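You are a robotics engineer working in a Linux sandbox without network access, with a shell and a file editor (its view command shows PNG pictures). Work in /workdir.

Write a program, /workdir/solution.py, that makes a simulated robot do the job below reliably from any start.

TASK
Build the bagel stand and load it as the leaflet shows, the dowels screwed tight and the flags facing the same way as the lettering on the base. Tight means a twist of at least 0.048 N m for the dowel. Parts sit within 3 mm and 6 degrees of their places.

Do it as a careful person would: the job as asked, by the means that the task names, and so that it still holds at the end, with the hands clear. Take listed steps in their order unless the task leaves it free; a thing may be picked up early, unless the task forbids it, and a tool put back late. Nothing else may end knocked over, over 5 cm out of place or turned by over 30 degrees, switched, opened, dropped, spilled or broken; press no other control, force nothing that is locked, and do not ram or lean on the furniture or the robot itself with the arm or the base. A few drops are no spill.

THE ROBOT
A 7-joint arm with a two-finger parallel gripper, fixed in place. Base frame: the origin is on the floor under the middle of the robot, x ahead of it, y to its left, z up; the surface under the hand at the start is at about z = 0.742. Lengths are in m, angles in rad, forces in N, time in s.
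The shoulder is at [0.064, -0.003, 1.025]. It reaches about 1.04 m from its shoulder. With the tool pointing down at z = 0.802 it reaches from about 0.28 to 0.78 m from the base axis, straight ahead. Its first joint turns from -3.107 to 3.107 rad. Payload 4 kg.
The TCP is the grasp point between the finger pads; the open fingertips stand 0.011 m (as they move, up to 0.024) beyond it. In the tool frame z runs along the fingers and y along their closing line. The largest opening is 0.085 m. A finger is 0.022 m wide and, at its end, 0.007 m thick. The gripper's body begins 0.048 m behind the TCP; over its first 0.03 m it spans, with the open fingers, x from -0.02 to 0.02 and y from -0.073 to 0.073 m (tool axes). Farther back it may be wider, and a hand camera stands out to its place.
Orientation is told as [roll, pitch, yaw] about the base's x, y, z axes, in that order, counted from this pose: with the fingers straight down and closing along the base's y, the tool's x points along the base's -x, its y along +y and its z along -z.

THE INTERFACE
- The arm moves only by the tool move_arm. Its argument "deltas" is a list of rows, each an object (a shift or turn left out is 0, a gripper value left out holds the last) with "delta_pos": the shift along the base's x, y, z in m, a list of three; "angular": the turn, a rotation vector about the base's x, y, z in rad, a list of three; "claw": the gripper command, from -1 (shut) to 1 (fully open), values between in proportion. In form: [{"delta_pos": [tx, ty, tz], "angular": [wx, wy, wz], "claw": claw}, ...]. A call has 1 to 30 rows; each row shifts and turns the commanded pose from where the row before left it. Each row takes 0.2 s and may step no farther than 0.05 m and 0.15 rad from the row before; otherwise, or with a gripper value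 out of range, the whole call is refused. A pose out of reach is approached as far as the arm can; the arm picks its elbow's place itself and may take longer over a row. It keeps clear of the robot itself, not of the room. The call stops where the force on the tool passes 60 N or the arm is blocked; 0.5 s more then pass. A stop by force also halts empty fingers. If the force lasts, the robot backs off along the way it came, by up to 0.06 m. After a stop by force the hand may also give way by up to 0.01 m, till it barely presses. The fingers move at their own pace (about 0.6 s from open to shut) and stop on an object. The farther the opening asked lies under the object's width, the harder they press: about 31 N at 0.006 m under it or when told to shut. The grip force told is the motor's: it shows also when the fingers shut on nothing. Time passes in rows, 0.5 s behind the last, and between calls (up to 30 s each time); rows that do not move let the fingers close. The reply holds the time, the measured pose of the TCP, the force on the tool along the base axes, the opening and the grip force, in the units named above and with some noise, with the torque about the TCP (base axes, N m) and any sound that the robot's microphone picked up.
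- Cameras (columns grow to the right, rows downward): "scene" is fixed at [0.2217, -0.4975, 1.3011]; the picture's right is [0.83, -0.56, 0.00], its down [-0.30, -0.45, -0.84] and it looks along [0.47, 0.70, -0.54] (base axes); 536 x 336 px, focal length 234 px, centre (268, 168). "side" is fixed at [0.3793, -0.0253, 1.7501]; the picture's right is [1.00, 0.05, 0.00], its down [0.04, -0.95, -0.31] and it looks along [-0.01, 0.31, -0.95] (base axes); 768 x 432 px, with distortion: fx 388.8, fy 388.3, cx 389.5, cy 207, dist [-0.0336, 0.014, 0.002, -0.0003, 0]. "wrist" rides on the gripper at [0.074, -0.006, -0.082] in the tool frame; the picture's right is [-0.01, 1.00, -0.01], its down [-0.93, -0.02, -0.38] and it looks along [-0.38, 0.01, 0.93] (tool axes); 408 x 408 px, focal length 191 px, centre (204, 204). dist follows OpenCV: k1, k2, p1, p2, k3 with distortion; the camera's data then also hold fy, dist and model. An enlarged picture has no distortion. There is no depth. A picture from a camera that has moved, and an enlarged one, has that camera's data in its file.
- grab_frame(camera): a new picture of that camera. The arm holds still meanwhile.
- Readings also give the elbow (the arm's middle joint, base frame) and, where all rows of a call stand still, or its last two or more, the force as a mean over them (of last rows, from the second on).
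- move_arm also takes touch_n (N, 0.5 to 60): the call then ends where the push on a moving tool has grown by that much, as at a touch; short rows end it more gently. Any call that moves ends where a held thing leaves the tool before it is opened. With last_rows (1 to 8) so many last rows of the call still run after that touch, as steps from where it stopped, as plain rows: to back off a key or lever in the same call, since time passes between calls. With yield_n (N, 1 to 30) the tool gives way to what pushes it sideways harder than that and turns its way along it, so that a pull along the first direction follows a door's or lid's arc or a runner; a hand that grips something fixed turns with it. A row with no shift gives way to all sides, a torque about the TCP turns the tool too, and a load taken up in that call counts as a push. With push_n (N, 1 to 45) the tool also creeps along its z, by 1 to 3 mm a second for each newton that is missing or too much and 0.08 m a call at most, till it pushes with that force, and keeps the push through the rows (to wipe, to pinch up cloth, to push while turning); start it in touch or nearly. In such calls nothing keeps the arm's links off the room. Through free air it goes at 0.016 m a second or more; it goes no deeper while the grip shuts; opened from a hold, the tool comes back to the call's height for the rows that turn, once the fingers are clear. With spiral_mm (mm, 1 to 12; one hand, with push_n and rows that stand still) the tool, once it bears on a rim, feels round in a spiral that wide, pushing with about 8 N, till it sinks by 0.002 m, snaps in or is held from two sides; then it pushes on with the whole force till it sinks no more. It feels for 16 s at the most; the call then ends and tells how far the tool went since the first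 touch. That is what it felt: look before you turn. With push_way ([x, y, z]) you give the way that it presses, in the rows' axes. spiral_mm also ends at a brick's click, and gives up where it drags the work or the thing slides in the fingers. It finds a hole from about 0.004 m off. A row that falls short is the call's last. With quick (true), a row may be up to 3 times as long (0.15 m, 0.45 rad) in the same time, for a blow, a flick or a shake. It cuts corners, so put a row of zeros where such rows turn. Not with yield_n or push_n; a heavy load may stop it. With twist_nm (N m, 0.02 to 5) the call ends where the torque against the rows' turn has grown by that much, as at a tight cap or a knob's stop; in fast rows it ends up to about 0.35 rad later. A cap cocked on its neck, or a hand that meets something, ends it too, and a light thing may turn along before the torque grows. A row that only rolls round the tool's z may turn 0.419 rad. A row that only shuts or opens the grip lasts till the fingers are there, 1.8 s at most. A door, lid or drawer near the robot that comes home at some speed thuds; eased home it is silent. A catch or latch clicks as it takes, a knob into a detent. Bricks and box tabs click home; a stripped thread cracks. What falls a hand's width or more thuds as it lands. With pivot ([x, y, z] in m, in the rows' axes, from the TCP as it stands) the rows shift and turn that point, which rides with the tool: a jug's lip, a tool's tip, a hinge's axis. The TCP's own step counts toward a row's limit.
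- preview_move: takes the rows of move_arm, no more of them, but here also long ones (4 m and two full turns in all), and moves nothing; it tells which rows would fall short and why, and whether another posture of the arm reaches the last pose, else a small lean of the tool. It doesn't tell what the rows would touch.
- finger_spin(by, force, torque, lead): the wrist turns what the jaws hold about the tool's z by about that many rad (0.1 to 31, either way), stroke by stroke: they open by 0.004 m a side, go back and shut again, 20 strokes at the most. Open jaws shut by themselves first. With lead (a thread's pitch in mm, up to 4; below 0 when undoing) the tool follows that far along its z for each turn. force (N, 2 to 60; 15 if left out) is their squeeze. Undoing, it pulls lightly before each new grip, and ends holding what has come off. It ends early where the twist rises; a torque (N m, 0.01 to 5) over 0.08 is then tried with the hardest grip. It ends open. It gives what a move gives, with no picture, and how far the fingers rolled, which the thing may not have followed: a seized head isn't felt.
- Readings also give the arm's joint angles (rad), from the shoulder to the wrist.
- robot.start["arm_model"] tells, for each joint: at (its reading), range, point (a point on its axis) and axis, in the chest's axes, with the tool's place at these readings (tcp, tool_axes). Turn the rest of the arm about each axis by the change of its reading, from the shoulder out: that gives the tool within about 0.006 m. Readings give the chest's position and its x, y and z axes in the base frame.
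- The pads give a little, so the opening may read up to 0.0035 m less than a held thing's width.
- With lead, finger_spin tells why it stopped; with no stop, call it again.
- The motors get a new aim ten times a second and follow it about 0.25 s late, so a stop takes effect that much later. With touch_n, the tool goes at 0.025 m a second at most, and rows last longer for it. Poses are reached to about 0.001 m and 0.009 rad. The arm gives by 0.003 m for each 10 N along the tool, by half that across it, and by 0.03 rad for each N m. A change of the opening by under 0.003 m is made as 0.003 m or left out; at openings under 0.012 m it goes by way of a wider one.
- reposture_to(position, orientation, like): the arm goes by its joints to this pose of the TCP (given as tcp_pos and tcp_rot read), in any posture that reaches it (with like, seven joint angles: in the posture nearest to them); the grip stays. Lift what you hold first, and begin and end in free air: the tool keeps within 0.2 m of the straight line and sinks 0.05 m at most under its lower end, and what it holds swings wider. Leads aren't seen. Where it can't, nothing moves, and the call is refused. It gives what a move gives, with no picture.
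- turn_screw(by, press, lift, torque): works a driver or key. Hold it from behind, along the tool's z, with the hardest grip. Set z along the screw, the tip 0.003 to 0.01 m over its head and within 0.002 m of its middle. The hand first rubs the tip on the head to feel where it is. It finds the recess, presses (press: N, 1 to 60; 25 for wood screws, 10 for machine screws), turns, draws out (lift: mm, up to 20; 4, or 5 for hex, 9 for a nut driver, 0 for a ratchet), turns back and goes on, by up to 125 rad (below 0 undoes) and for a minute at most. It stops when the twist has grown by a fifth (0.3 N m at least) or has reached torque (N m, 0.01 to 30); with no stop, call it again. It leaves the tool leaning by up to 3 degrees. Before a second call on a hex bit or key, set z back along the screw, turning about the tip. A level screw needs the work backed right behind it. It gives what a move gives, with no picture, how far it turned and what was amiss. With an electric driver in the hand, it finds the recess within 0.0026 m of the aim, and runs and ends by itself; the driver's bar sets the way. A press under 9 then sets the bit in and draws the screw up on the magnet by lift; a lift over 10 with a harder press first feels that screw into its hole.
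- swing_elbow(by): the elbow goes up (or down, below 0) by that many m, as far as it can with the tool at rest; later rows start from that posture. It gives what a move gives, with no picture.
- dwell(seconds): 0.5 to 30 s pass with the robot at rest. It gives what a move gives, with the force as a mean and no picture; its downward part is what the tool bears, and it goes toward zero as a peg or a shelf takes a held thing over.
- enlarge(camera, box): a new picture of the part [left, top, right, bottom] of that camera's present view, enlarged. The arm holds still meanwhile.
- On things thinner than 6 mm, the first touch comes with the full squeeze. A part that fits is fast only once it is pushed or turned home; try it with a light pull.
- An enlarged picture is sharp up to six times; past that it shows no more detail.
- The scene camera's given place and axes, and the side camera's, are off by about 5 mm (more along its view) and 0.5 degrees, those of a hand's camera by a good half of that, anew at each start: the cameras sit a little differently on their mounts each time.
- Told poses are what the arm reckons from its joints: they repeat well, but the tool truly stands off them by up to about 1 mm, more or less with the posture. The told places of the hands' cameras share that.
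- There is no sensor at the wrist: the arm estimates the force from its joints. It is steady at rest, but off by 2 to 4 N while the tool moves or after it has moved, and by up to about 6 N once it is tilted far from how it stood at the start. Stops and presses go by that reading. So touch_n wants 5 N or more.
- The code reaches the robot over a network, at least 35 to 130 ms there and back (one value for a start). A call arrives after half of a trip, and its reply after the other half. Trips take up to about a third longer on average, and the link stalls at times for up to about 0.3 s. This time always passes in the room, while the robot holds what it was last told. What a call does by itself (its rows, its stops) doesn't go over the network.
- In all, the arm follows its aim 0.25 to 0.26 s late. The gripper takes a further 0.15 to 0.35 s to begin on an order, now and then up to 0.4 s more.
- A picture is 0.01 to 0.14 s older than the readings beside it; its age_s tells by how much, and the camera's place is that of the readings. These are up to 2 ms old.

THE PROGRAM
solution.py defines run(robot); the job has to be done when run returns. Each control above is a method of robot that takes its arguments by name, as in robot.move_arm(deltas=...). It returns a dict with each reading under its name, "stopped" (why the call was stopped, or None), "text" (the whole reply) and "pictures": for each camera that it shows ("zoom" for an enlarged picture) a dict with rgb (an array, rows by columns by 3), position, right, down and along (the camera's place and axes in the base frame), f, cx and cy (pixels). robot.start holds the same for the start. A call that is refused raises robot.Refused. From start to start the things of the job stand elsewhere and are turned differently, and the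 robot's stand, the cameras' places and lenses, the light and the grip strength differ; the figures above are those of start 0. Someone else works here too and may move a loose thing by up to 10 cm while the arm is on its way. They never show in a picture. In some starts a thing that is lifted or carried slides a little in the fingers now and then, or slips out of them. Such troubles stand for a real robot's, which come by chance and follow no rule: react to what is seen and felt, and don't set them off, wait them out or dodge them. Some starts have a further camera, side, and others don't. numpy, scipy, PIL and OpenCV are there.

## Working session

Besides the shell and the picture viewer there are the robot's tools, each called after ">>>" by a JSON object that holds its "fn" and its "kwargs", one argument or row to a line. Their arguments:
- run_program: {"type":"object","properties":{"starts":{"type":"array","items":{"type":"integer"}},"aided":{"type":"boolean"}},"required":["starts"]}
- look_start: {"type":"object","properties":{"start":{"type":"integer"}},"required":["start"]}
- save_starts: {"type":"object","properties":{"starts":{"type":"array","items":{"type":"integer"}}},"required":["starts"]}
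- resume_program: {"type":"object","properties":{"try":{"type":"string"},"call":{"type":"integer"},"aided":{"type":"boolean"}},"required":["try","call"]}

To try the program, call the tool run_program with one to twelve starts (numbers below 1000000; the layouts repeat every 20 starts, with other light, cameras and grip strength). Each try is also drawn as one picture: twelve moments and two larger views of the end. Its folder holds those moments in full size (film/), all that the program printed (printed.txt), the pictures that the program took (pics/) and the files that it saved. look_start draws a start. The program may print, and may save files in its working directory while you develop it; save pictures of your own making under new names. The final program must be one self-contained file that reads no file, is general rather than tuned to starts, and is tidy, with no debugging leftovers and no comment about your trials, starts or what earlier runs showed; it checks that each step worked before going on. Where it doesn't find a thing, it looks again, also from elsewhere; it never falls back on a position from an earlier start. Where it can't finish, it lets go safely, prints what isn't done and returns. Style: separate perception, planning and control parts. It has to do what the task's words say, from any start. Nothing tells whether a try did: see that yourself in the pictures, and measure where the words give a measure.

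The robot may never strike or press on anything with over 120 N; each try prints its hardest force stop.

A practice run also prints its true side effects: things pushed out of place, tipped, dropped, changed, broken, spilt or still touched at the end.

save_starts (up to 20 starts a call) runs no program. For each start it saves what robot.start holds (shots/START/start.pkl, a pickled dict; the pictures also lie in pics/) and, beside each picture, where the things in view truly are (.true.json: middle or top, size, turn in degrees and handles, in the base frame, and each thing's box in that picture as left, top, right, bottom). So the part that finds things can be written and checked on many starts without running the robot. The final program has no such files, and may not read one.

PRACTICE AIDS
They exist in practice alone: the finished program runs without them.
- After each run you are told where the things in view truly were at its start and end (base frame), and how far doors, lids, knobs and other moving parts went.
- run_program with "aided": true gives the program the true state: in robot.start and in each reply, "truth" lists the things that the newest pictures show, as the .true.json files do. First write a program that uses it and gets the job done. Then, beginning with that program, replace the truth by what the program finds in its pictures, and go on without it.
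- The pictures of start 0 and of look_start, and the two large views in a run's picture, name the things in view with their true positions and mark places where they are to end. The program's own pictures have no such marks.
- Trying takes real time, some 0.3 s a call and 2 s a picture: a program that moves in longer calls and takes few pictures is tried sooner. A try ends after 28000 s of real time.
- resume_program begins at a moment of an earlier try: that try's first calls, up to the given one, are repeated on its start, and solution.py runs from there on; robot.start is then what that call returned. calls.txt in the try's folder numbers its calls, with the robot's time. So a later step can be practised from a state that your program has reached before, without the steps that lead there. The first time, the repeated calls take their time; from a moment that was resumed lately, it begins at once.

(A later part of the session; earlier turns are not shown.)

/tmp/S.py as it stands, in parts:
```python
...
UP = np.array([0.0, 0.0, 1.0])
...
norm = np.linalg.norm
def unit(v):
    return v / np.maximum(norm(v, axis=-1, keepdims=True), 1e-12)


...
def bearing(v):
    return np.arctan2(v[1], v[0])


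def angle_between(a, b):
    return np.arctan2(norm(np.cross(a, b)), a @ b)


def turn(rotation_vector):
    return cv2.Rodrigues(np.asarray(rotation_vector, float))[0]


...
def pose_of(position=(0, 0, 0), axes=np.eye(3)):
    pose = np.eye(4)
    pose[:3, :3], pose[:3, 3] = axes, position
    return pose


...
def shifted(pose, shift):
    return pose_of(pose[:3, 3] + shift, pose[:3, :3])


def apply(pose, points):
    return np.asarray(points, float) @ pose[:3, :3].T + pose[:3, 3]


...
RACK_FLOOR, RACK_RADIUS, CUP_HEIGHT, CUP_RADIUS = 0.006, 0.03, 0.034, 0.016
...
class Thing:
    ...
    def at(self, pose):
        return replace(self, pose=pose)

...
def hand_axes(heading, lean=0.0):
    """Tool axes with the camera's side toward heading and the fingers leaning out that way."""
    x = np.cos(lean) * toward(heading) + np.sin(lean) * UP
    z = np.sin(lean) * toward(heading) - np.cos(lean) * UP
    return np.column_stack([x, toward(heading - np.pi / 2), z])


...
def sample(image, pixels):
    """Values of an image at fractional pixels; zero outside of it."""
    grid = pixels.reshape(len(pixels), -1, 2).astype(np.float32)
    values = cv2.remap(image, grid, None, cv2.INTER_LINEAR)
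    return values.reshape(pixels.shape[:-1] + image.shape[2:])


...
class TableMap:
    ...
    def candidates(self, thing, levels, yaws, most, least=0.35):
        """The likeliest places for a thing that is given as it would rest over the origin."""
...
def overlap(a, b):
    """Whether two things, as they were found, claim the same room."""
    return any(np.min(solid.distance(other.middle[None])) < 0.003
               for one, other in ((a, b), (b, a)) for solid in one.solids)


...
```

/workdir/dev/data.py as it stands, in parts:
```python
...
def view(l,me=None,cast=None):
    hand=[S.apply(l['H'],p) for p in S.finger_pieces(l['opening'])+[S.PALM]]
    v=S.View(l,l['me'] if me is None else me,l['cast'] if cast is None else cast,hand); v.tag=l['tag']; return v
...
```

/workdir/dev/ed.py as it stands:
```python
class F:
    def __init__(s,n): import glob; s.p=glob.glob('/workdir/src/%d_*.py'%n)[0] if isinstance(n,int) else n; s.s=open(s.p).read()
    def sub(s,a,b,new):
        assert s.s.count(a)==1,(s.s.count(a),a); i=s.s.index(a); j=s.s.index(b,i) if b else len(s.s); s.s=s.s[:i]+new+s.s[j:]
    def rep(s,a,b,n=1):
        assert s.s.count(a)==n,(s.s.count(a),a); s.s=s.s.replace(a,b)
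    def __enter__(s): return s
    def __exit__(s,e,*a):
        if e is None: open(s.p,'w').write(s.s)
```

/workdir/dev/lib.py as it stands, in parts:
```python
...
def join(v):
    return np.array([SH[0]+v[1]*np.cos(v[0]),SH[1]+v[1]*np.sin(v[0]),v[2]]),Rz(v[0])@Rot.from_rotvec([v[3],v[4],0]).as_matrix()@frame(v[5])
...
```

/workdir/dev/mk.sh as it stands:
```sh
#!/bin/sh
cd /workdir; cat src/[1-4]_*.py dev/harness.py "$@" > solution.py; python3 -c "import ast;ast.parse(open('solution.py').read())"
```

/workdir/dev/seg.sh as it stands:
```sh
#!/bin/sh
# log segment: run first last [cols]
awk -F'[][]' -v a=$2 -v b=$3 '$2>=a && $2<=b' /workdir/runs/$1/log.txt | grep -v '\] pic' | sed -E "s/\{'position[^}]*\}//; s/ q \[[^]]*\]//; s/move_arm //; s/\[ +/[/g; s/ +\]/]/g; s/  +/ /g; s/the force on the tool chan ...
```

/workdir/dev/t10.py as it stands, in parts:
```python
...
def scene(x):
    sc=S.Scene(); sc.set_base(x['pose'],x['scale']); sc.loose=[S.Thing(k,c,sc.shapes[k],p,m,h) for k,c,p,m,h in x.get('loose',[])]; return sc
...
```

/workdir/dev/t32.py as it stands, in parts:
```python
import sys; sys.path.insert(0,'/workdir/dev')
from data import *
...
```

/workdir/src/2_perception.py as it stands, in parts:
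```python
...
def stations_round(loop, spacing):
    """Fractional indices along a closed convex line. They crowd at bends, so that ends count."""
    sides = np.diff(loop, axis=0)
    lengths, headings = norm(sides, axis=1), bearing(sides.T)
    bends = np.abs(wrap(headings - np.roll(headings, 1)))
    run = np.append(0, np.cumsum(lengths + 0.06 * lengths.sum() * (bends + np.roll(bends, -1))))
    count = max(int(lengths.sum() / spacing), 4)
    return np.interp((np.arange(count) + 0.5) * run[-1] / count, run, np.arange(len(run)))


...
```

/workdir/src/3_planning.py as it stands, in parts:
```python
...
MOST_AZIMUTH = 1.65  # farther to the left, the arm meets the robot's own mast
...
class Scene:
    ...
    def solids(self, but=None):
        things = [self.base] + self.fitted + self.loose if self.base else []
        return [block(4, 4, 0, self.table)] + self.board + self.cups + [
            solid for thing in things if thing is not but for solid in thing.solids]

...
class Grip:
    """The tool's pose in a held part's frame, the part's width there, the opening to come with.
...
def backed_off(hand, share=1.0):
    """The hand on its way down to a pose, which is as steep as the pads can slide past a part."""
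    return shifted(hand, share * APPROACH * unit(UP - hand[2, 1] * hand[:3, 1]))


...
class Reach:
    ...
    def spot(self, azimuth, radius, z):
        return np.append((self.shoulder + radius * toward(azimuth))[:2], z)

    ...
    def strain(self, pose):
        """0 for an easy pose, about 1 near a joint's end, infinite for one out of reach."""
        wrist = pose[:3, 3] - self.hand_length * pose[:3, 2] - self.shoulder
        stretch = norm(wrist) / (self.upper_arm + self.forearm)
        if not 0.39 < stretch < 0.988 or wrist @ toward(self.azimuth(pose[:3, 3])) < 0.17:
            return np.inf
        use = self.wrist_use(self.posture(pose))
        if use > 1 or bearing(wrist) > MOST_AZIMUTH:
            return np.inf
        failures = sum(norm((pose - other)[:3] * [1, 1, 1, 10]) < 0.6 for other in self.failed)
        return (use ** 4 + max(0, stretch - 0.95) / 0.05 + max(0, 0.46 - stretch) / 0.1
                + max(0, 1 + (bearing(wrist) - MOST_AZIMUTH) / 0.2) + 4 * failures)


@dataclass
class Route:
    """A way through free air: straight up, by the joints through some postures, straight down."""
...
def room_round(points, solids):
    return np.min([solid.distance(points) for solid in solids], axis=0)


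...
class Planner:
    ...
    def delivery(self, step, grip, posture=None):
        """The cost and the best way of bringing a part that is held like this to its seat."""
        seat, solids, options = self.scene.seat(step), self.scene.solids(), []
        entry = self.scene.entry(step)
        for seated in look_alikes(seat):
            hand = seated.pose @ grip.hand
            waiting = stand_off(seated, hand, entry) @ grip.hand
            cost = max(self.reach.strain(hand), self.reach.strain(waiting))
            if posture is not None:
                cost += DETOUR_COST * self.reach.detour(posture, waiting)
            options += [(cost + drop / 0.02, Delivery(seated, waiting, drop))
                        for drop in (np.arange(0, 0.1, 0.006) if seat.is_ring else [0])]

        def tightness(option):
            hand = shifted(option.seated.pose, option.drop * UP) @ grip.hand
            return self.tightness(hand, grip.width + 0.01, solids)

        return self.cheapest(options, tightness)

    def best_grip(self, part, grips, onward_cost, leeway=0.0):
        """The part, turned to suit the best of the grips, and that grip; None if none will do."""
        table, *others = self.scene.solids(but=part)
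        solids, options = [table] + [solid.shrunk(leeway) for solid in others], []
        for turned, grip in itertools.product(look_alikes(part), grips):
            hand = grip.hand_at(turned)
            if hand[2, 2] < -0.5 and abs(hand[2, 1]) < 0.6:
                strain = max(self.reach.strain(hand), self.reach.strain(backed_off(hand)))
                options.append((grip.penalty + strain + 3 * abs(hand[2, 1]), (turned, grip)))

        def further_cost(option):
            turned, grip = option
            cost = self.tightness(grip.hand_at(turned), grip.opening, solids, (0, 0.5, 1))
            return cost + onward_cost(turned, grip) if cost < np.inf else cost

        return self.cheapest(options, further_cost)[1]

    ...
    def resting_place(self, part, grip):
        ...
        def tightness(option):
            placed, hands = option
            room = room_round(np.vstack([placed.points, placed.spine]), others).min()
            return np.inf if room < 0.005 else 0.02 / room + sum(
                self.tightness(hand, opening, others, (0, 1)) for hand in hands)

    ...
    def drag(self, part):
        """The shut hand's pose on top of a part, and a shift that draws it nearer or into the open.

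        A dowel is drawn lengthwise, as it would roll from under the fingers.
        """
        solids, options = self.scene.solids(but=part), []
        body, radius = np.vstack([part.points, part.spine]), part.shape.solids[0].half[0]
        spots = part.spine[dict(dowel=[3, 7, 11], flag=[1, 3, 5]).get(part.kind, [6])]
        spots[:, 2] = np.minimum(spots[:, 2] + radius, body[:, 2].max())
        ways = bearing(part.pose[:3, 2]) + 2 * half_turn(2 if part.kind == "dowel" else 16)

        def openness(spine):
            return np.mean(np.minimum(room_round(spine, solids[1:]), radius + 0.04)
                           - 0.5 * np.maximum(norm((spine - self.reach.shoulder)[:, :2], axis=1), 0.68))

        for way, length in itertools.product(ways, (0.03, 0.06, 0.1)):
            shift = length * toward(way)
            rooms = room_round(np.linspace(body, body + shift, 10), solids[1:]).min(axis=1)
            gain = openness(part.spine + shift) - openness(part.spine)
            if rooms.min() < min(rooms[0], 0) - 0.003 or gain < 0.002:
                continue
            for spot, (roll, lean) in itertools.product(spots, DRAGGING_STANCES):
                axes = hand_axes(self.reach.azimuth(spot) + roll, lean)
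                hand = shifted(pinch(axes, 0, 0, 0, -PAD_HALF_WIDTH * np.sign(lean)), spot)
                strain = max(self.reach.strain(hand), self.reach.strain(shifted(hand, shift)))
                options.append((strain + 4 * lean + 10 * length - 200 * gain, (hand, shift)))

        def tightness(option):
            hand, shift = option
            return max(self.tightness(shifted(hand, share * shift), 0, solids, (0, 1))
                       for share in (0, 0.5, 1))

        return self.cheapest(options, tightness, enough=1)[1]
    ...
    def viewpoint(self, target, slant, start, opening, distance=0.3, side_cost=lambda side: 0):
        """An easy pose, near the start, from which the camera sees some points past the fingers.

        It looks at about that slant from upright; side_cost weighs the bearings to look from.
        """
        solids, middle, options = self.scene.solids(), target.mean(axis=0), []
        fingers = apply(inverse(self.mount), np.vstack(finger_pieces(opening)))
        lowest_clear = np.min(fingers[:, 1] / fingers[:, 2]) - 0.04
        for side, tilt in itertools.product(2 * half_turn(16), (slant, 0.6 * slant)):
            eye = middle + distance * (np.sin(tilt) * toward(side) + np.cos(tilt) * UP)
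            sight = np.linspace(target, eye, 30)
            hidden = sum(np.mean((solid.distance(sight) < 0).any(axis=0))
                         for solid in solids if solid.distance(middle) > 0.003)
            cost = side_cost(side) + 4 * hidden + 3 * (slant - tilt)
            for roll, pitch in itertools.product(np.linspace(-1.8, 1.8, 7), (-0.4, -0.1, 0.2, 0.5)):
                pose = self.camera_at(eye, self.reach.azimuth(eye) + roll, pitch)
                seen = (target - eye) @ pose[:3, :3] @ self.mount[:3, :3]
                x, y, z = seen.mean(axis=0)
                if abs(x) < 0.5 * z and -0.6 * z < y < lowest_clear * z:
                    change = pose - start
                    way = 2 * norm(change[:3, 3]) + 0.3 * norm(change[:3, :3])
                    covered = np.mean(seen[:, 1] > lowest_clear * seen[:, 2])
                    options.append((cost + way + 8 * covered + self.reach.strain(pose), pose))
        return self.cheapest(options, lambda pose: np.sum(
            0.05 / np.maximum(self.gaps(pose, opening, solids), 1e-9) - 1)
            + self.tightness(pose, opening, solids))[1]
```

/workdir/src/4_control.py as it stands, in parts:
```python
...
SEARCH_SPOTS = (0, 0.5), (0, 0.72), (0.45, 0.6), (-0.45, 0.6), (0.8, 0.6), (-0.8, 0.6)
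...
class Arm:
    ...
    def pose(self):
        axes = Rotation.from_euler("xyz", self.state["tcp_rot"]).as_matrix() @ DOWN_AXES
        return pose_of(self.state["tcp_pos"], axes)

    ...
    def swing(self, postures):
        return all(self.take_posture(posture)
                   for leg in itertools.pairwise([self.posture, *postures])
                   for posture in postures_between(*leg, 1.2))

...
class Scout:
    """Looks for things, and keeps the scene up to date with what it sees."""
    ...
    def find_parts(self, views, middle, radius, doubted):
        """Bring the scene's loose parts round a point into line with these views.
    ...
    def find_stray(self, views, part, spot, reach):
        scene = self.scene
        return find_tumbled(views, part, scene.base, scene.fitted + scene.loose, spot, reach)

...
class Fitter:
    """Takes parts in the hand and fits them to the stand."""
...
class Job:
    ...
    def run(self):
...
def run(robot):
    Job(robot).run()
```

```bash
cd /workdir && sed -i 's/-0.6 \* z < y < lowest_clear \* z:/-0.6 * z < y < 0.05 * z:/' src/3_planning.py && grep -n "0.05 \* z" src/3_planning.py && cat src/1_geometry.py
```

```text
700:                if abs(x) < 0.5 * z and -0.6 * z < y < 0.05 * z:
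"""Build the bagel stand and load it as its leaflet shows.

The file has four parts: geometry (frames and the shapes of things), perception
(pictures to poses), planning (poses to grasps and paths) and control (the job).
Poses are 4 x 4 matrices in the base frame; units are m, rad and N.
"""
import copy
import itertools
from contextlib import contextmanager, suppress
from dataclasses import dataclass, field, replace
from functools import cache, cached_property

import cv2
import numpy as np
from scipy.ndimage import maximum_filter
from scipy.optimize import least_squares
from scipy.spatial import ConvexHull
from scipy.spatial.transform import Rotation
from scipy.stats.qmc import Halton

# ======================================================================== geometry

UP = np.array([0.0, 0.0, 1.0])
inverse = np.linalg.inv
norm = np.linalg.norm


def unit(v):
    return v / np.maximum(norm(v, axis=-1, keepdims=True), 1e-12)


def wrap(angle, period=2 * np.pi):
    return (angle + period / 2) % period - period / 2


def toward(angle):
    """The level unit vector with this bearing."""
    return np.array([np.cos(angle), np.sin(angle), 0.0])


def bearing(v):
    return np.arctan2(v[1], v[0])


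def angle_between(a, b):
    return np.arctan2(norm(np.cross(a, b)), a @ b)


def turn(rotation_vector):
    return cv2.Rodrigues(np.asarray(rotation_vector, float))[0]


def turn_vector(axes):
    return Rotation.from_matrix(axes).as_rotvec()


def swing(a, b):
    """The shortest rotation vector that takes direction a to direction b."""
    return unit(np.cross(a, b)) * angle_between(a, b)


def pose_of(position=(0, 0, 0), axes=np.eye(3)):
    pose = np.eye(4)
    pose[:3, :3], pose[:3, 3] = axes, position
    return pose


def upright(position, yaw=0.0):
    return pose_of(position, turn(yaw * UP))


def shifted(pose, shift):
    return pose_of(pose[:3, 3] + shift, pose[:3, :3])


def apply(pose, points):
    return np.asarray(points, float) @ pose[:3, :3].T + pose[:3, 3]


def tilt_of(pose):
    return angle_between(pose[:3, 2], UP)


def level_distance(a, b):
    return norm(a[:2, 3] - b[:2, 3])


def is_near(a, b, distance, angle):
    return norm((a - b)[:3, 3]) < distance and norm(turn_vector(a[:3, :3].T @ b[:3, :3])) < angle


def circle(radius, z, count=32):
    angles = np.arange(count) * 2 * np.pi / count
    return np.column_stack([radius * np.cos(angles), radius * np.sin(angles), np.full(count, z)])


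def lathe(*profile):
    """Points on a solid of revolution whose profile is given as (radius, z) pairs."""
    return np.vstack([circle(radius, z) for radius, z in profile])


def corners(*spans):
    return np.array(list(itertools.product(*spans)), float)


@dataclass
class Solid:
    """A box with rounded upright edges; with the greatest rounding, a cylinder."""
    pose: np.ndarray
    half: np.ndarray
    rounding: float = 0.0

    def distance(self, points):
        """Signed distance of points from the surface."""
        local = np.abs((points - self.pose[:3, 3]) @ self.pose[:3, :3]) - self.half
        across = self._corner(local[..., 0] + self.rounding, local[..., 1] + self.rounding)
        return self._corner(across - self.rounding, local[..., 2])

    def shrunk(self, by):
        return Solid(self.pose, np.maximum(self.half - by, 0), max(self.rounding - by, 0))

    @staticmethod
    def _corner(a, b):
        return np.hypot(np.maximum(a, 0), np.maximum(b, 0)) + np.minimum(np.maximum(a, b), 0)


def block(length, width, bottom, top):
    return Solid(pose_of((bottom + top) / 2 * UP), np.array([length, width, top - bottom]) / 2)


def cylinder(radius, bottom, top):
    return replace(block(2 * radius, 2 * radius, bottom, top), rounding=radius)


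# ---- The kit, at its nominal size. Each part's z runs up its axis as it sits in the stand.

PITCH = 0.09
BASE_LENGTH, BASE_WIDTH, BASE_HEIGHT, INSERT_RADIUS = 0.27, 0.095, 0.030, 0.004
DOWEL_RADIUS, POST_HEIGHT, STUD_RADIUS, STUD_LENGTH = 0.006, 0.135, 0.003, 0.012
THREAD_LEAD_MM, THREAD_TRAVEL = 1.0, 0.004
RACK_FLOOR, RACK_RADIUS, CUP_HEIGHT, CUP_RADIUS = 0.006, 0.03, 0.034, 0.016
COLLAR_RADIUS, COLLAR_HEIGHT, COLLAR_BORE, COLLAR_CHAMFER = 0.027, 0.016, 0.0066, 0.002
BAGEL_RADIUS, BAGEL_HEIGHT, BAGEL_BORE = 0.0296, 0.023, 0.0092
SOCKET_RADIUS, SOCKET_HEIGHT, SOCKET_DEPTH = 0.013, 0.022, 0.018
PLATE_WIDTH, PLATE_HEIGHT, PLATE_THICKNESS = 0.05, 0.03, 0.004
FALLEN_TILT = dict(dowel=np.pi / 2, collar=np.pi, bagel=np.pi, flag=1.92)


@dataclass
class Shape:
    """A thing's form: convex pieces and sharp rims to see it by, solids to keep clear of."""
    pieces: list
    solids: list
    rims: list = field(default_factory=list)
    bore: float = 0.0

    def scaled(self, k):
        solids = [Solid(pose_of(s.pose[:3, 3] * k), s.half * k, s.rounding * k)
                  for s in self.solids]
        return Shape([p * k for p in self.pieces], solids, [r * k for r in self.rims],
                     self.bore * k)

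    @cached_property
    def points(self):
        return np.vstack(self.pieces)

    @property
    def bottom(self):
        return self.points[:, 2].min()

    @property
    def height(self):
        return np.ptp(self.points[:, 2])

    @property
    def middle(self):
        return (self.bottom + self.height / 2) * UP

    def distance(self, points):
        outer = np.min([solid.distance(points) for solid in self.solids], axis=0)
        return np.maximum(outer, self.bore - norm(points[:, :2], axis=1)) if self.bore else outer

    def solids_at(self, pose):
        return [replace(solid, pose=pose @ solid.pose) for solid in self.solids]


def base_shape():
    """Origin: the middle hole. The lettering is on the side toward -y."""
    x, y = np.array([-0.5, 0.5]) * BASE_LENGTH, np.array([-0.5, 0.5]) * BASE_WIDTH
    return Shape([corners(x, y, (-BASE_HEIGHT, 0))],
                 [block(BASE_LENGTH, BASE_WIDTH, -BASE_HEIGHT, 0)], [corners(x, y, (0,))])


def dowel_shape():
    """Origin: the middle of its top."""
    shaft = lathe((DOWEL_RADIUS, -POST_HEIGHT), (DOWEL_RADIUS, -0.005), (0.004, 0))
    foot = -POST_HEIGHT - STUD_LENGTH
    stud = lathe((STUD_RADIUS, -POST_HEIGHT), (STUD_RADIUS, foot + 0.001), (0.002, foot))
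    return Shape([shaft, stud], [cylinder(DOWEL_RADIUS, -POST_HEIGHT, 0)])


def collar_shape():
    """Origin: its middle."""
    top = COLLAR_HEIGHT / 2
    rims = [circle(COLLAR_RADIUS, top), circle(COLLAR_BORE + COLLAR_CHAMFER, top),
            circle(COLLAR_BORE, top - COLLAR_CHAMFER)]
    return Shape([lathe((COLLAR_RADIUS, -top), (COLLAR_RADIUS, top))],
                 [cylinder(COLLAR_RADIUS, -top, top)], rims, COLLAR_BORE)


def bagel_shape():
    """Origin: its middle."""
    top, tube = BAGEL_HEIGHT / 2, (BAGEL_RADIUS - BAGEL_BORE) / 2
    loop = circle(1, 0, 20)[:, [0, 2, 1]]
    section = np.sign(loop) * np.abs(loop) ** 0.85 * [tube, 0, top] + [BAGEL_BORE + tube, 0, 0]
    sections = [section @ turn(a * UP).T for a in np.linspace(0, 2 * np.pi, 25)]
    return Shape([np.vstack(pair) for pair in zip(sections, sections[1:])],
                 [cylinder(BAGEL_RADIUS, -top, top)], bore=BAGEL_BORE)


def flag_shape():
    """Origin: where the plate meets the socket. The plate runs along x."""
    x, y = np.array([-0.5, 0.5]) * PLATE_WIDTH, np.array([-0.5, 0.5]) * PLATE_THICKNESS
    socket = lathe((SOCKET_RADIUS, -SOCKET_HEIGHT), (SOCKET_RADIUS, 0))
    return Shape([socket, corners(x, y, (0, PLATE_HEIGHT))],
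                 [cylinder(SOCKET_RADIUS, -SOCKET_HEIGHT, 0),
                  block(PLATE_WIDTH, PLATE_THICKNESS, 0, PLATE_HEIGHT)])


def kit_shapes(scale):
    makers = dict(base=base_shape, dowel=dowel_shape, collar=collar_shape, bagel=bagel_shape,
                  flag=flag_shape)
    return {kind: make().scaled(scale) for kind, make in makers.items()}


@dataclass(eq=False)
class Thing:
    """A shape at a pose. Below the height hidden_under, it is inside something else.

    A stray is a part that has left its first place, and so may lie any way up.
    """
    kind: str
    colour: str
    shape: Shape
    pose: np.ndarray
    match: float = 0.0
    hidden_under: float = 0.0
    stray: bool = False

    @property
    def is_ring(self):
        return self.shape.bore > 0

    @property
    def position(self):
        return self.pose[:3, 3]

    @property
    def points(self):
        return apply(self.pose, self.shape.points)

    @property
    def middle(self):
        return apply(self.pose, self.shape.middle)

    @property
    def spine(self):
        """Points along its axis, from its foot to its top."""
        heights = self.shape.bottom + np.linspace(0, self.shape.height, 13)
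        return apply(self.pose, np.outer(heights, UP))

    @property
    def pieces(self):
        return [apply(self.pose, piece) for piece in self.shape.pieces]

    @property
    def solids(self):
        return self.shape.solids_at(self.pose)

    def at(self, pose):
        return replace(self, pose=pose)

    def spun(self, angle):
        """The thing turned about its own axis."""
        return self.at(self.pose @ upright((0, 0, 0), angle))

    def resting(self, spot, axes=np.eye(3)):
        """The thing with these axes, its middle over a spot and its lowest point level with it."""
        place = spot - axes @ self.shape.middle
        return self.at(pose_of([*place[:2], spot[2] - (self.shape.points @ axes[2]).min()], axes))

    def overturned(self):
        """The thing with its top and its foot exchanged."""
        return self.at(self.pose @ pose_of(2 * self.shape.middle, turn([0, np.pi, 0])))


# ---- The hand, in the tool frame. The camera stands out toward +x.

MAX_OPENING, PAD_HALF_WIDTH, PAD_LENGTH = 0.085, 0.011, 0.0375


def hand_axes(heading, lean=0.0):
    """Tool axes with the camera's side toward heading and the fingers leaning out that way."""
    x = np.cos(lean) * toward(heading) + np.sin(lean) * UP
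    z = np.sin(lean) * toward(heading) - np.cos(lean) * UP
    return np.column_stack([x, toward(heading - np.pi / 2), z])


def finger_reach(opening):
    """How far the fingertips stand beyond the TCP; they swing forward as they shut."""
    return np.interp(opening, [0.0, 0.02, 0.035, 0.052, 0.07, MAX_OPENING],
                     [0.024, 0.0238, 0.0227, 0.0203, 0.0161, 0.011])


def finger_pieces(opening):
    """Convex pieces of both fingers with their links, each as the corners of a sheared box."""
    tip, inner, pad = finger_reach(opening), opening / 2, (-PAD_HALF_WIDTH, PAD_HALF_WIDTH)
    root = tip - PAD_LENGTH

    def link(x, near, near_z, far, far_z):
        return np.array([(a, y[k], z) for a in (-x, x) for k in (0, 1)
                         for y, z in ((far, far_z), (near, near_z))])

    finger = [corners(pad, (inner, inner + 0.007), (root, tip)),
              corners(pad, (inner + 0.007, inner + 0.014), (root, tip - 0.004)),
              link(0.015, (inner, inner + 0.016), root, (inner, inner + 0.033), root - 0.01),
              link(0.019, (inner, inner + 0.033), root - 0.01, (0.01, 0.066 + inner / 6), -0.085)]
    return finger + [piece * [1, -1, 1] for piece in finger]


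PALM = corners((-0.02, 0.02), (-0.03, 0.03), (-0.1, -0.048))
```

```bash
cd /workdir && awk 'length>100{print FILENAME":"FNR": "$0}' src/*.py; dev/seg.sh 048_start62 636 644; dev/seg.sh 048_start58 633 642; dev/seg.sh 048_start56 540 610 | grep -E 'inspect|MISFIT|straighten|CHOSE|fit grasp|let_go' | grep -v reposture
```

```text
src/2_perception.py:491:     starts = [guess.at(pose_of(guess.position, turn(yaw * UP) @ guess.pose[:3, :3])) for yaw in yaws]
src/2_perception.py:502:         part = replace(part, pose=shifted(part.pose, RACK_FLOOR * UP), hidden_under=level + CUP_HEIGHT)
src/2_perception.py:505:     guesses = chart.candidates(part, level + np.array(sections) * part.shape.height, yaws, most, 0.3)
src/2_perception.py:560:         return np.vstack([outer, bore[::3]]), np.vstack([(outer + bore)[::2] / 2, 1.25 * outer[::2]])
src/2_perception.py:715:         if len(rough) != 4 or cv2.contourArea(contour) < 1200 or sample(view.free, pixels).min() < 1:
src/2_perception.py:739:     """What the view shows of panels with three loaded posts, on a board that stands on the table."""
src/3_planning.py:139:         fixed = self.board + [solid for thing in [self.base] + self.fitted for solid in thing.solids]
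src/3_planning.py:201:     return Grip(hand, width, width + 0.014, penalty), Grip(hand, width, width + 0.008, penalty + 0.7)
src/3_planning.py:252:         holds = [(tilt, -depth, width, width / 2 - 0.0015) for depth in np.linspace(0.015, 0.115, 5)]
src/3_planning.py:254:         holds = [(tilt, -0.016, width, 0.0085), (tilt, 0.004, 2 * part.shape.solids[1].half[0], 0.008)]
src/3_planning.py:542:         """A regrasp of the part, or of a neighbour that hems it in, or one with no room to spare."""
src/3_planning.py:545:                       and room_round(np.vstack([part.points, part.spine]), other.solids).min() < 0.02]
src/3_planning.py:584:                     hands.append(pose_of(placed.position, hand_axes(heading + np.pi * (way < 0), 0.9)))
src/3_planning.py:585:                 strain = sum(max(map(self.reach.strain, (hand, backed_off(hand)))) for hand in hands)
src/3_planning.py:610:                            - 0.5 * np.maximum(norm((spine - self.reach.shoulder)[:, :2], axis=1), 0.68))
src/4_control.py:329:         seen = self.find_stray(views, guess, guess.middle, 0.025 + np.ptp(guess.points, axis=0).max() / 2)
src/4_control.py:352:         spots += [self.reach.spot(self.ahead + turned, radius, 0) for turned, radius in SEARCH_SPOTS]
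src/4_control.py:367:         self.find_parts(views, known.middle, 0.16, [old for old in self.scene.loose if overlap(old, known)])
src/4_control.py:612:         self.scene, self.scout, self.fitter = self.pilot.scene, Scout(self.pilot), Fitter(self.pilot)
[636] grasp 3 t1481 [0.3854 0.6469 0.8468] F [-0.8 0.8 1.6] op 0.0300 0.0N 
[637] fit grasp flag green m 0.95 d [0.5 -0. -0.3] rot [0. 0. -0.1] [0.3835 0.6496 0.768]
[638] grasp 2 t1482 [0.386 0.6479 0.837] F [0.6 0.3 1.6] op 0.0300 0.0N 
[639] grasp 12 {'touch_n': 7} t1485 [0.3863 0.6465 0.7963] F [-0.3 1.9 1.9] op 0.0300 0.0N 
[640] grasp 2 t1487 [0.3862 0.6465 0.7962] F [-0.3 1.7 1.1] op 0.0035 29.0N 
[640] CHOSE flag green [0.383 0.6496 0.7683] m 0.91 tilt 0.00 lean 0.30 w 0.004 op 0.030 skew 0.0
[641] take 7 t1488 [0.3865 0.6464 0.8464] F [0.6 1.4 -1.1] op 0.0000 26.0N stopped in row 7: the held thing left the tool; the com
[641] NOTE take stopped in row 7: the held thing left th 
[641] NOTE SETBACK take the part isn't in the hand
[642] fit measure_load flag green m 0.49 d [-0.9 1.3 0.] rot [0.2 0.2 0.9] [0.3831 0.6503 0.8176]
[642] fit measure_load flag green m 0.48 d [-1.5 0.4 0.] rot [-2.3 -2.2 -0.] [0.3825 0.6494 0.8176]
[642] fit measure_load flag green m 0.53 d [-5.5 3.6 0.] rot [13.1 12.7 0.1] [0.3785 0.6526 0.8176]
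[643] let_go 2 t1490 [0.3865 0.6464 0.8462] F [0.8 1. -1.4] op 0.0327 0.1N 
[644] put_back 4 t1491 [0.3865 0.6465 0.8964] F [0.5 0.8 0.2] op 0.0327 0.0N 
[633] reposture_to grasp 0 t1545 [0.5688 0.3702 0.87] F [0.5 -0.9 0.7] op 0.0300 0.2N 
[634] grasp 3 t1546 [0.5703 0.3688 0.8295] F [0.2 1.1 0.6] op 0.0300 0.0N 
[635] fit grasp flag green m 0.98 d [-0.3 1.3 -0.2] rot [0. 0. 0.3] [0.5697 0.3702 0.7508]
[636] grasp 2 t1547 [0.5697 0.3702 0.8198] F [-0.5 1.4 1.1] op 0.0300 0.0N 
[637] grasp 12 {'touch_n': 7} t1550 [0.5694 0.37 0.7786] F [0.4 -0.2 1.4] op 0.0300 0.1N 
[638] grasp 2 t1552 [0.5694 0.37 0.7787] F [0.3 -0.2 1.3] op 0.0040 27.8N 
[638] CHOSE flag green [0.57 0.369 0.751] m 0.68 tilt 0.00 lean 0.00 w 0.004 op 0.030 skew 0.0
[639] take 7 t1554 [0.5695 0.3701 0.8292] F [-0.2 1.7 0.2] op 0.0040 28.1N 
[640] line_up 4 t1555 [0.5692 0.3707 0.9003] F [-0.7 1.3 -0.1] op 0.0000 25.6N stopped in row 4: the held thing left the tool; the
[640] NOTE line_up stopped in row 4: the held thing left th [('heard', 'thud')]
[640] NOTE SETBACK go the arm stopped on its way (stopped in row 4: the held thing left the tool; the commanded pose is now the me
[641] fit measure_load flag green m 0.00 d [-0.4 -0.9 0.] rot [0.1 0.1 -0.7] [0.5688 0.3698 0.8715]
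[641] fit measure_load flag green m 0.00 d [-4.9 5.4 0.] rot [1.6 1.7 0.3] [0.5643 0.3761 0.8715]
[641] fit measure_load flag green m 0.00 d [-4.2 5.8 0.] rot [4.2 4.4 -0.2] [0.565 0.3765 0.8715]
[642] let_go 2 t1557 [0.5693 0.3707 0.9003] F [-0.5 1.2 0.2] op 0.0340 0.1N 
[549] let_go 2 t1361 [0.308 0.587 0.8299] F [0.4 0.6 0.1] op 0.0644 0.2N 
[554] fit inspect dowel beech m 1.00 d [1. 0.1 0.1] rot [0. 0. 0.] [0.3102 0.5915 0.8963]
[554] fit inspect dowel beech m 1.00 d [0.9 -1.9 0.2] rot [0. 0. 0.] [0.3101 0.5895 0.8963]
[554] fit inspect bagel golden m 0.90 d [2.1 0.6 0.3] rot [0.5 -1.7 -0.] [0.3113 0.5919 0.8158]
[554] MISFIT golden bagel on the left 0.74
[558] fit grasp bagel golden m 1.00 d [-1. -2.2 0.] rot [-0. 0. -0.6] [0.3103 0.5897 0.8158]
[567] CHOSE bagel golden [0.3113 0.5919 0.8158] m 0.90 tilt 0.03 lean 0.65 w 0.056 op 0.070 skew 0.0
[568] straighten 2 {'touch_n': 7} t1394 [0.3046 0.5873 0.8297] F [1.8 -1. -2.1] op 0.0547 2.0N 
[569] straighten 2 t1395 [0.3055 0.5865 0.8298] F [1.4 -0.5 -2.2] op 0.0547 1.2N 
[570] straighten 2 t1396 [0.3047 0.5875 0.8294] F [1.7 -0.8 -1.8] op 0.0547 0.3N 
[571] let_go 2 t1398 [0.3042 0.5872 0.8293] F [1.4 -1.3 -1.] op 0.0648 0.1N 
[572] straighten 4 t1399 [0.3043 0.5867 0.8799] F [1.1 0.9 -1.8] op 0.0648 0.1N 
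[573] inspect 3 t1401 [0.3044 0.587 0.9401] F [0.9 -1.2 -1.5] op 0.0648 0.0N 
[577] fit inspect dowel beech m 1.00 d [0.8 -0.1 0.1] rot [0. 0. 0.] [0.31 0.5912 0.8962]
[577] fit inspect dowel beech m 1.00 d [0.4 -2.1 0.2] rot [0. 0. 0.] [0.3096 0.5893 0.8963]
[577] fit inspect bagel golden m 0.96 d [-2.3 0.4 0.4] rot [0.9 -2.5 -0.] [0.3069 0.5918 0.8158]
[577] MISFIT golden bagel on the left 0.77
[581] fit grasp bagel golden m 1.00 d [-0.7 -2.3 0.] rot [-0. -0. -0.7] [0.3063 0.5895 0.8159]
[600] CHOSE bagel golden [0.3069 0.5918 0.8158] m 0.96 tilt 0.05 lean 0.65 w 0.056 op 0.070 skew 0.0
[601] straighten 3 {'touch_n': 7} t1444 [0.3054 0.5873 0.8297] F [1. 0.1 -3.9] op 0.0553 1.2N 
[602] straighten 2 t1446 [0.3052 0.5872 0.8295] F [0.9 0.2 -3.8] op 0.0553 1.0N 
[603] straighten 2 t1446 [0.305 0.5863 0.8304] F [1.4 0.6 -3.9] op 0.0553 0.9N 
[604] let_go 2 t1448 [0.305 0.5863 0.8304] F [1.4 0.6 -3.5] op 0.0653 0.0N 
[605] straighten 4 t1449 [0.3049 0.5865 0.8801] F [1.2 -1.2 -3.6] op 0.0653 0.1N 
[606] inspect 3 t1451 [0.3051 0.5865 0.9401] F [1.5 -1.1 -0.8] op 0.0653 0.1N 
[610] fit inspect dowel beech m 1.00 d [0.6 -0. 0.1] rot [0. 0. 0.] [0.3098 0.5914 0.8962]
[610] fit inspect dowel beech m 1.00 d [0.3 -2. 0.2] rot [0. 0. 0.] [0.3095 0.5894 0.8963]
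[610] fit inspect bagel golden m 0.97 d [-0.6 -0.2 0.4] rot [0.5 -2. 0.] [0.3086 0.5912 0.8159]
[610] MISFIT golden bagel on the left 0.34
```

```bash
cd /workdir && cat > /tmp/e.py <<'EOF'
import sys; sys.path.insert(0,'/workdir/dev')
from ed import *
with F(2) as f:
    f.rep('''    starts = [guess.at(pose_of(guess.position, turn(yaw * UP) @ guess.pose[:3, :3])) for yaw in yaws]
''','''    starts = [guess.at(pose_of(guess.position, turn(yaw * UP) @ guess.pose[:3, :3]))
              for yaw in yaws]
''')
    f.rep('''        part = replace(part, pose=shifted(part.pose, RACK_FLOOR * UP), hidden_under=level + CUP_HEIGHT)
''','''        part = replace(part, pose=shifted(part.pose, RACK_FLOOR * UP),
                       hidden_under=level + CUP_HEIGHT)
''')
    f.rep('''    guesses = chart.candidates(part, level + np.array(sections) * part.shape.height, yaws, most, 0.3)
''','''    levels = level + np.array(sections) * part.shape.height
    guesses = chart.candidates(part, levels, yaws, most, 0.3)
''')
    f.rep('''        return np.vstack([outer, bore[::3]]), np.vstack([(outer + bore)[::2] / 2, 1.25 * outer[::2]])
''','''        face, beyond = (outer + bore)[::2] / 2, 1.25 * outer[::2]
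        return np.vstack([outer, bore[::3]]), np.vstack([face, beyond])
''')
    f.rep('''        if len(rough) != 4 or cv2.contourArea(contour) < 1200 or sample(view.free, pixels).min() < 1:
''','''        cut_off = sample(view.free, pixels).min() < 1
        if len(rough) != 4 or cv2.contourArea(contour) < 1200 or cut_off:
''')
    f.rep('''"""What the view shows of panels with three loaded posts, on a board that stands on the table."""''',
          '''"""The view's panels with three loaded posts, each on a board that stands on the table."""''')
with F(3) as f:
    f.rep('''        fixed = self.board + [solid for thing in [self.base] + self.fitted for solid in thing.solids]
''','''        stand = [self.base] + self.fitted
        fixed = self.board + [solid for thing in stand for solid in thing.solids]
''')
    f.rep('''    return Grip(hand, width, width + 0.014, penalty), Grip(hand, width, width + 0.008, penalty + 0.7)
''','''    return [Grip(hand, width, width + 0.014, penalty),
            Grip(hand, width, width + 0.008, penalty + 0.7)]
''')
    f.rep('''        holds = [(tilt, -depth, width, width / 2 - 0.0015) for depth in np.linspace(0.015, 0.115, 5)]
''','''        holds = [(tilt, -depth, width, width / 2 - 0.0015)
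                 for depth in np.linspace(0.015, 0.115, 5)]
''')
    f.rep('''        holds = [(tilt, -0.016, width, 0.0085), (tilt, 0.004, 2 * part.shape.solids[1].half[0], 0.008)]
''','''        plate_width = 2 * part.shape.solids[1].half[0]
        holds = [(tilt, -0.016, width, 0.0085), (tilt, 0.004, plate_width, 0.008)]
''')
    f.rep('''        """A regrasp of the part, or of a neighbour that hems it in, or one with no room to spare."""
        neighbours = [other for other in self.scene.loose if other is not part
                      and not other.hidden_under
                      and room_round(np.vstack([part.points, part.spine]), other.solids).min() < 0.02]
''','''        """A regrasp of the part, or of a neighbour that hems it in, or else a very tight one."""
        neighbours = [other for other in self.scene.loose if other is not part
                      and not other.hidden_under
                      and room_round(part.body, other.solids).min() < 0.02]
''')
    f.rep('''                    hands.append(pose_of(placed.position, hand_axes(heading + np.pi * (way < 0), 0.9)))
                strain = sum(max(map(self.reach.strain, (hand, backed_off(hand)))) for hand in hands)
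                options.append((6 * tilt + strain, (placed, hands)))
''','''                    righting = hand_axes(heading + np.pi * (way < 0), 0.9)
                    hands.append(pose_of(placed.position, righting))
                strain = sum(self.reach.most_strain(hand, backed_off(hand)) for hand in hands)
                options.append((6 * tilt + strain, (placed, hands)))
''')
    f.rep("room_round(np.vstack([placed.points, placed.spine]), others)","room_round(placed.body, others)")
    f.rep("body, radius = np.vstack([part.points, part.spine]), part.shape","body, radius = part.body, part.shape")
    f.rep("max(self.reach.strain(hand), self.reach.strain(waiting))","self.reach.most_strain(hand, waiting)")
    f.rep("max(self.reach.strain(hand), self.reach.strain(backed_off(hand)))","self.reach.most_strain(hand, backed_off(hand))")
    f.rep("max(self.reach.strain(hand), self.reach.strain(shifted(hand, shift)))","self.reach.most_strain(hand, shifted(hand, shift))")
    f.rep('''                + max(0, 1 + (bearing(wrist) - MOST_AZIMUTH) / 0.2) + 4 * failures)
''','''                + max(0, 1 + (bearing(wrist) - MOST_AZIMUTH) / 0.2) + 4 * failures)

    def most_strain(self, *poses):
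        return max(map(self.strain, poses))
''')
    f.rep('''            return np.mean(np.minimum(room_round(spine, solids[1:]), radius + 0.04)
                           - 0.5 * np.maximum(norm((spine - self.reach.shoulder)[:, :2], axis=1), 0.68))
''','''            distances = norm((spine - self.reach.shoulder)[:, :2], axis=1)
            return np.mean(np.minimum(room_round(spine, solids[1:]), radius + 0.04)
                           - 0.5 * np.maximum(distances, 0.68))
''')
with F(1) as f:
    f.rep('''    @property
    def pieces(self):
        return [apply(self.pose, piece)''','''    @property
    def body(self):
        """Points that stand for all the room that it takes up."""
        return np.vstack([self.points, self.spine])

    @property
    def pieces(self):
        return [apply(self.pose, piece)''')
with F(4) as f:
    f.rep('''        seen = self.find_stray(views, guess, guess.middle, 0.025 + np.ptp(guess.points, axis=0).max() / 2)
''','''        reach = 0.025 + np.ptp(guess.points, axis=0).max() / 2
        seen = self.find_stray(views, guess, guess.middle, reach)
''')
    f.rep('''        spots += [self.reach.spot(self.ahead + turned, radius, 0) for turned, radius in SEARCH_SPOTS]
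''','''        spots += [self.reach.spot(self.ahead + aside, radius, 0) for aside, radius in SEARCH_SPOTS]
''')
    f.rep('''        self.find_parts(views, known.middle, 0.16, [old for old in self.scene.loose if overlap(old, known)])
''','''        doubted = [old for old in self.scene.loose if overlap(old, known)]
        self.find_parts(views, known.middle, 0.16, doubted)
''')
    f.rep('''        self.scene, self.scout, self.fitter = self.pilot.scene, Scout(self.pilot), Fitter(self.pilot)
''','''        self.scene = self.pilot.scene
        self.scout, self.fitter = Scout(self.pilot), Fitter(self.pilot)
''')
EOF
python3 /tmp/e.py; awk 'length>100{print FILENAME":"FNR": "$0}' src/*.py
cat > dev/lint.py <<'EOF'
import ast,glob,re,collections,builtins
txt=''.join(open(f).read() for f in sorted(glob.glob('/workdir/src/[1-4]_*.py'))); T=ast.parse(txt)
loads=collections.Counter(n.id for n in ast.walk(T) if isinstance(n,ast.Name) and isinstance(n.ctx,ast.Load))
attrs=collections.Counter(n.attr for n in ast.walk(T) if isinstance(n,ast.Attribute) and isinstance(n.ctx,ast.Load))
top=set()
for n in T.body:
    if isinstance(n,(ast.FunctionDef,ast.ClassDef)): top.add(n.name)
    elif isinstance(n,ast.Assign): top|={x.id for t in n.targets for x in ast.walk(t) if isinstance(x,ast.Name)}
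    elif isinstance(n,(ast.Import,ast.ImportFrom)): top|={a.asname or a.name for a in n.names}
print('unused top',[t for t in top if not loads[t]])
for c in [n for n in T.body if isinstance(n,ast.ClassDef)]:
    names={m.name for m in c.body if isinstance(m,ast.FunctionDef)}|{m.target.id for m in c.body if isinstance(m,ast.AnnAssign)}|{n.attr for n in ast.walk(c) if isinstance(n,ast.Attribute) and isinstance(n.ctx,ast.Store)}
    u=[m for m in names if not attrs[m] and not m.startswith('__')]
    if u: print('unused in',c.name,u)
fs=[n for n in T.body if isinstance(n,ast.FunctionDef)]+[m for c in T.body if isinstance(c,ast.ClassDef) for m in c.body if isinstance(m,ast.FunctionDef)]
for f in fs:
    st={n.id for n in ast.walk(f) if isinstance(n,ast.Name) and isinstance(n.ctx,ast.Store)}|{a.arg for a in ast.walk(f) if isinstance(a,ast.arg)}|{n.name for n in ast.walk(f) if isinstance(n,ast.FunctionDef) and n is not f}|{n.name for n in ast.walk(f) if isinstance(n,ast.ExceptHandler) and n.name}
    ld={n.id for n in ast.walk(f) if isinstance(n,ast.Name) and isinstance(n.ctx,ast.Load)}
    u=[s for s in st-ld if s[0]!='_']; m=ld-st-top-set(dir(builtins))
    if u or m: print(f.name,'unused',u,'missing',m)
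    if st&top: print(f.name,'shadows',st&top)
print('long',[(f.name,f.end_lineno-f.lineno) for f in fs if f.end_lineno-f.lineno>30])
EOF
python3 dev/lint.py
```

```text
unused top ['swing']
stations_round shadows {'run'}
long [('tumbled_candidates', 36), ('resting_place', 34), ('drag', 33)]
```

```bash
cd /workdir && cat > /tmp/e.py <<'EOF'
import sys; sys.path.insert(0,'/workdir/dev')
from ed import *
with F(1) as f:
    f.rep('''def swing(a, b):
    """The shortest rotation vector that takes direction a to direction b."""
    return unit(np.cross(a, b)) * angle_between(a, b)


''','')
with F(2) as f:
    f.rep('''    run = np.append(0, np.cumsum(lengths + 0.06''','''    way = np.append(0, np.cumsum(lengths + 0.06''')
    f.rep('''* run[-1] / count, run, np.arange(len(run)))''','''* way[-1] / count, way, np.arange(len(way)))''')
EOF
python3 /tmp/e.py; python3 dev/lint.py; dev/mk.sh; df -h /workdir | tail -1; du -sh runs
```

```text
unused top ['run']
long [('tumbled_candidates', 36), ('resting_place', 34), ('drag', 33)]
/dev/vda        252G  5.2G   76G   7% /
3.6G	runs
```

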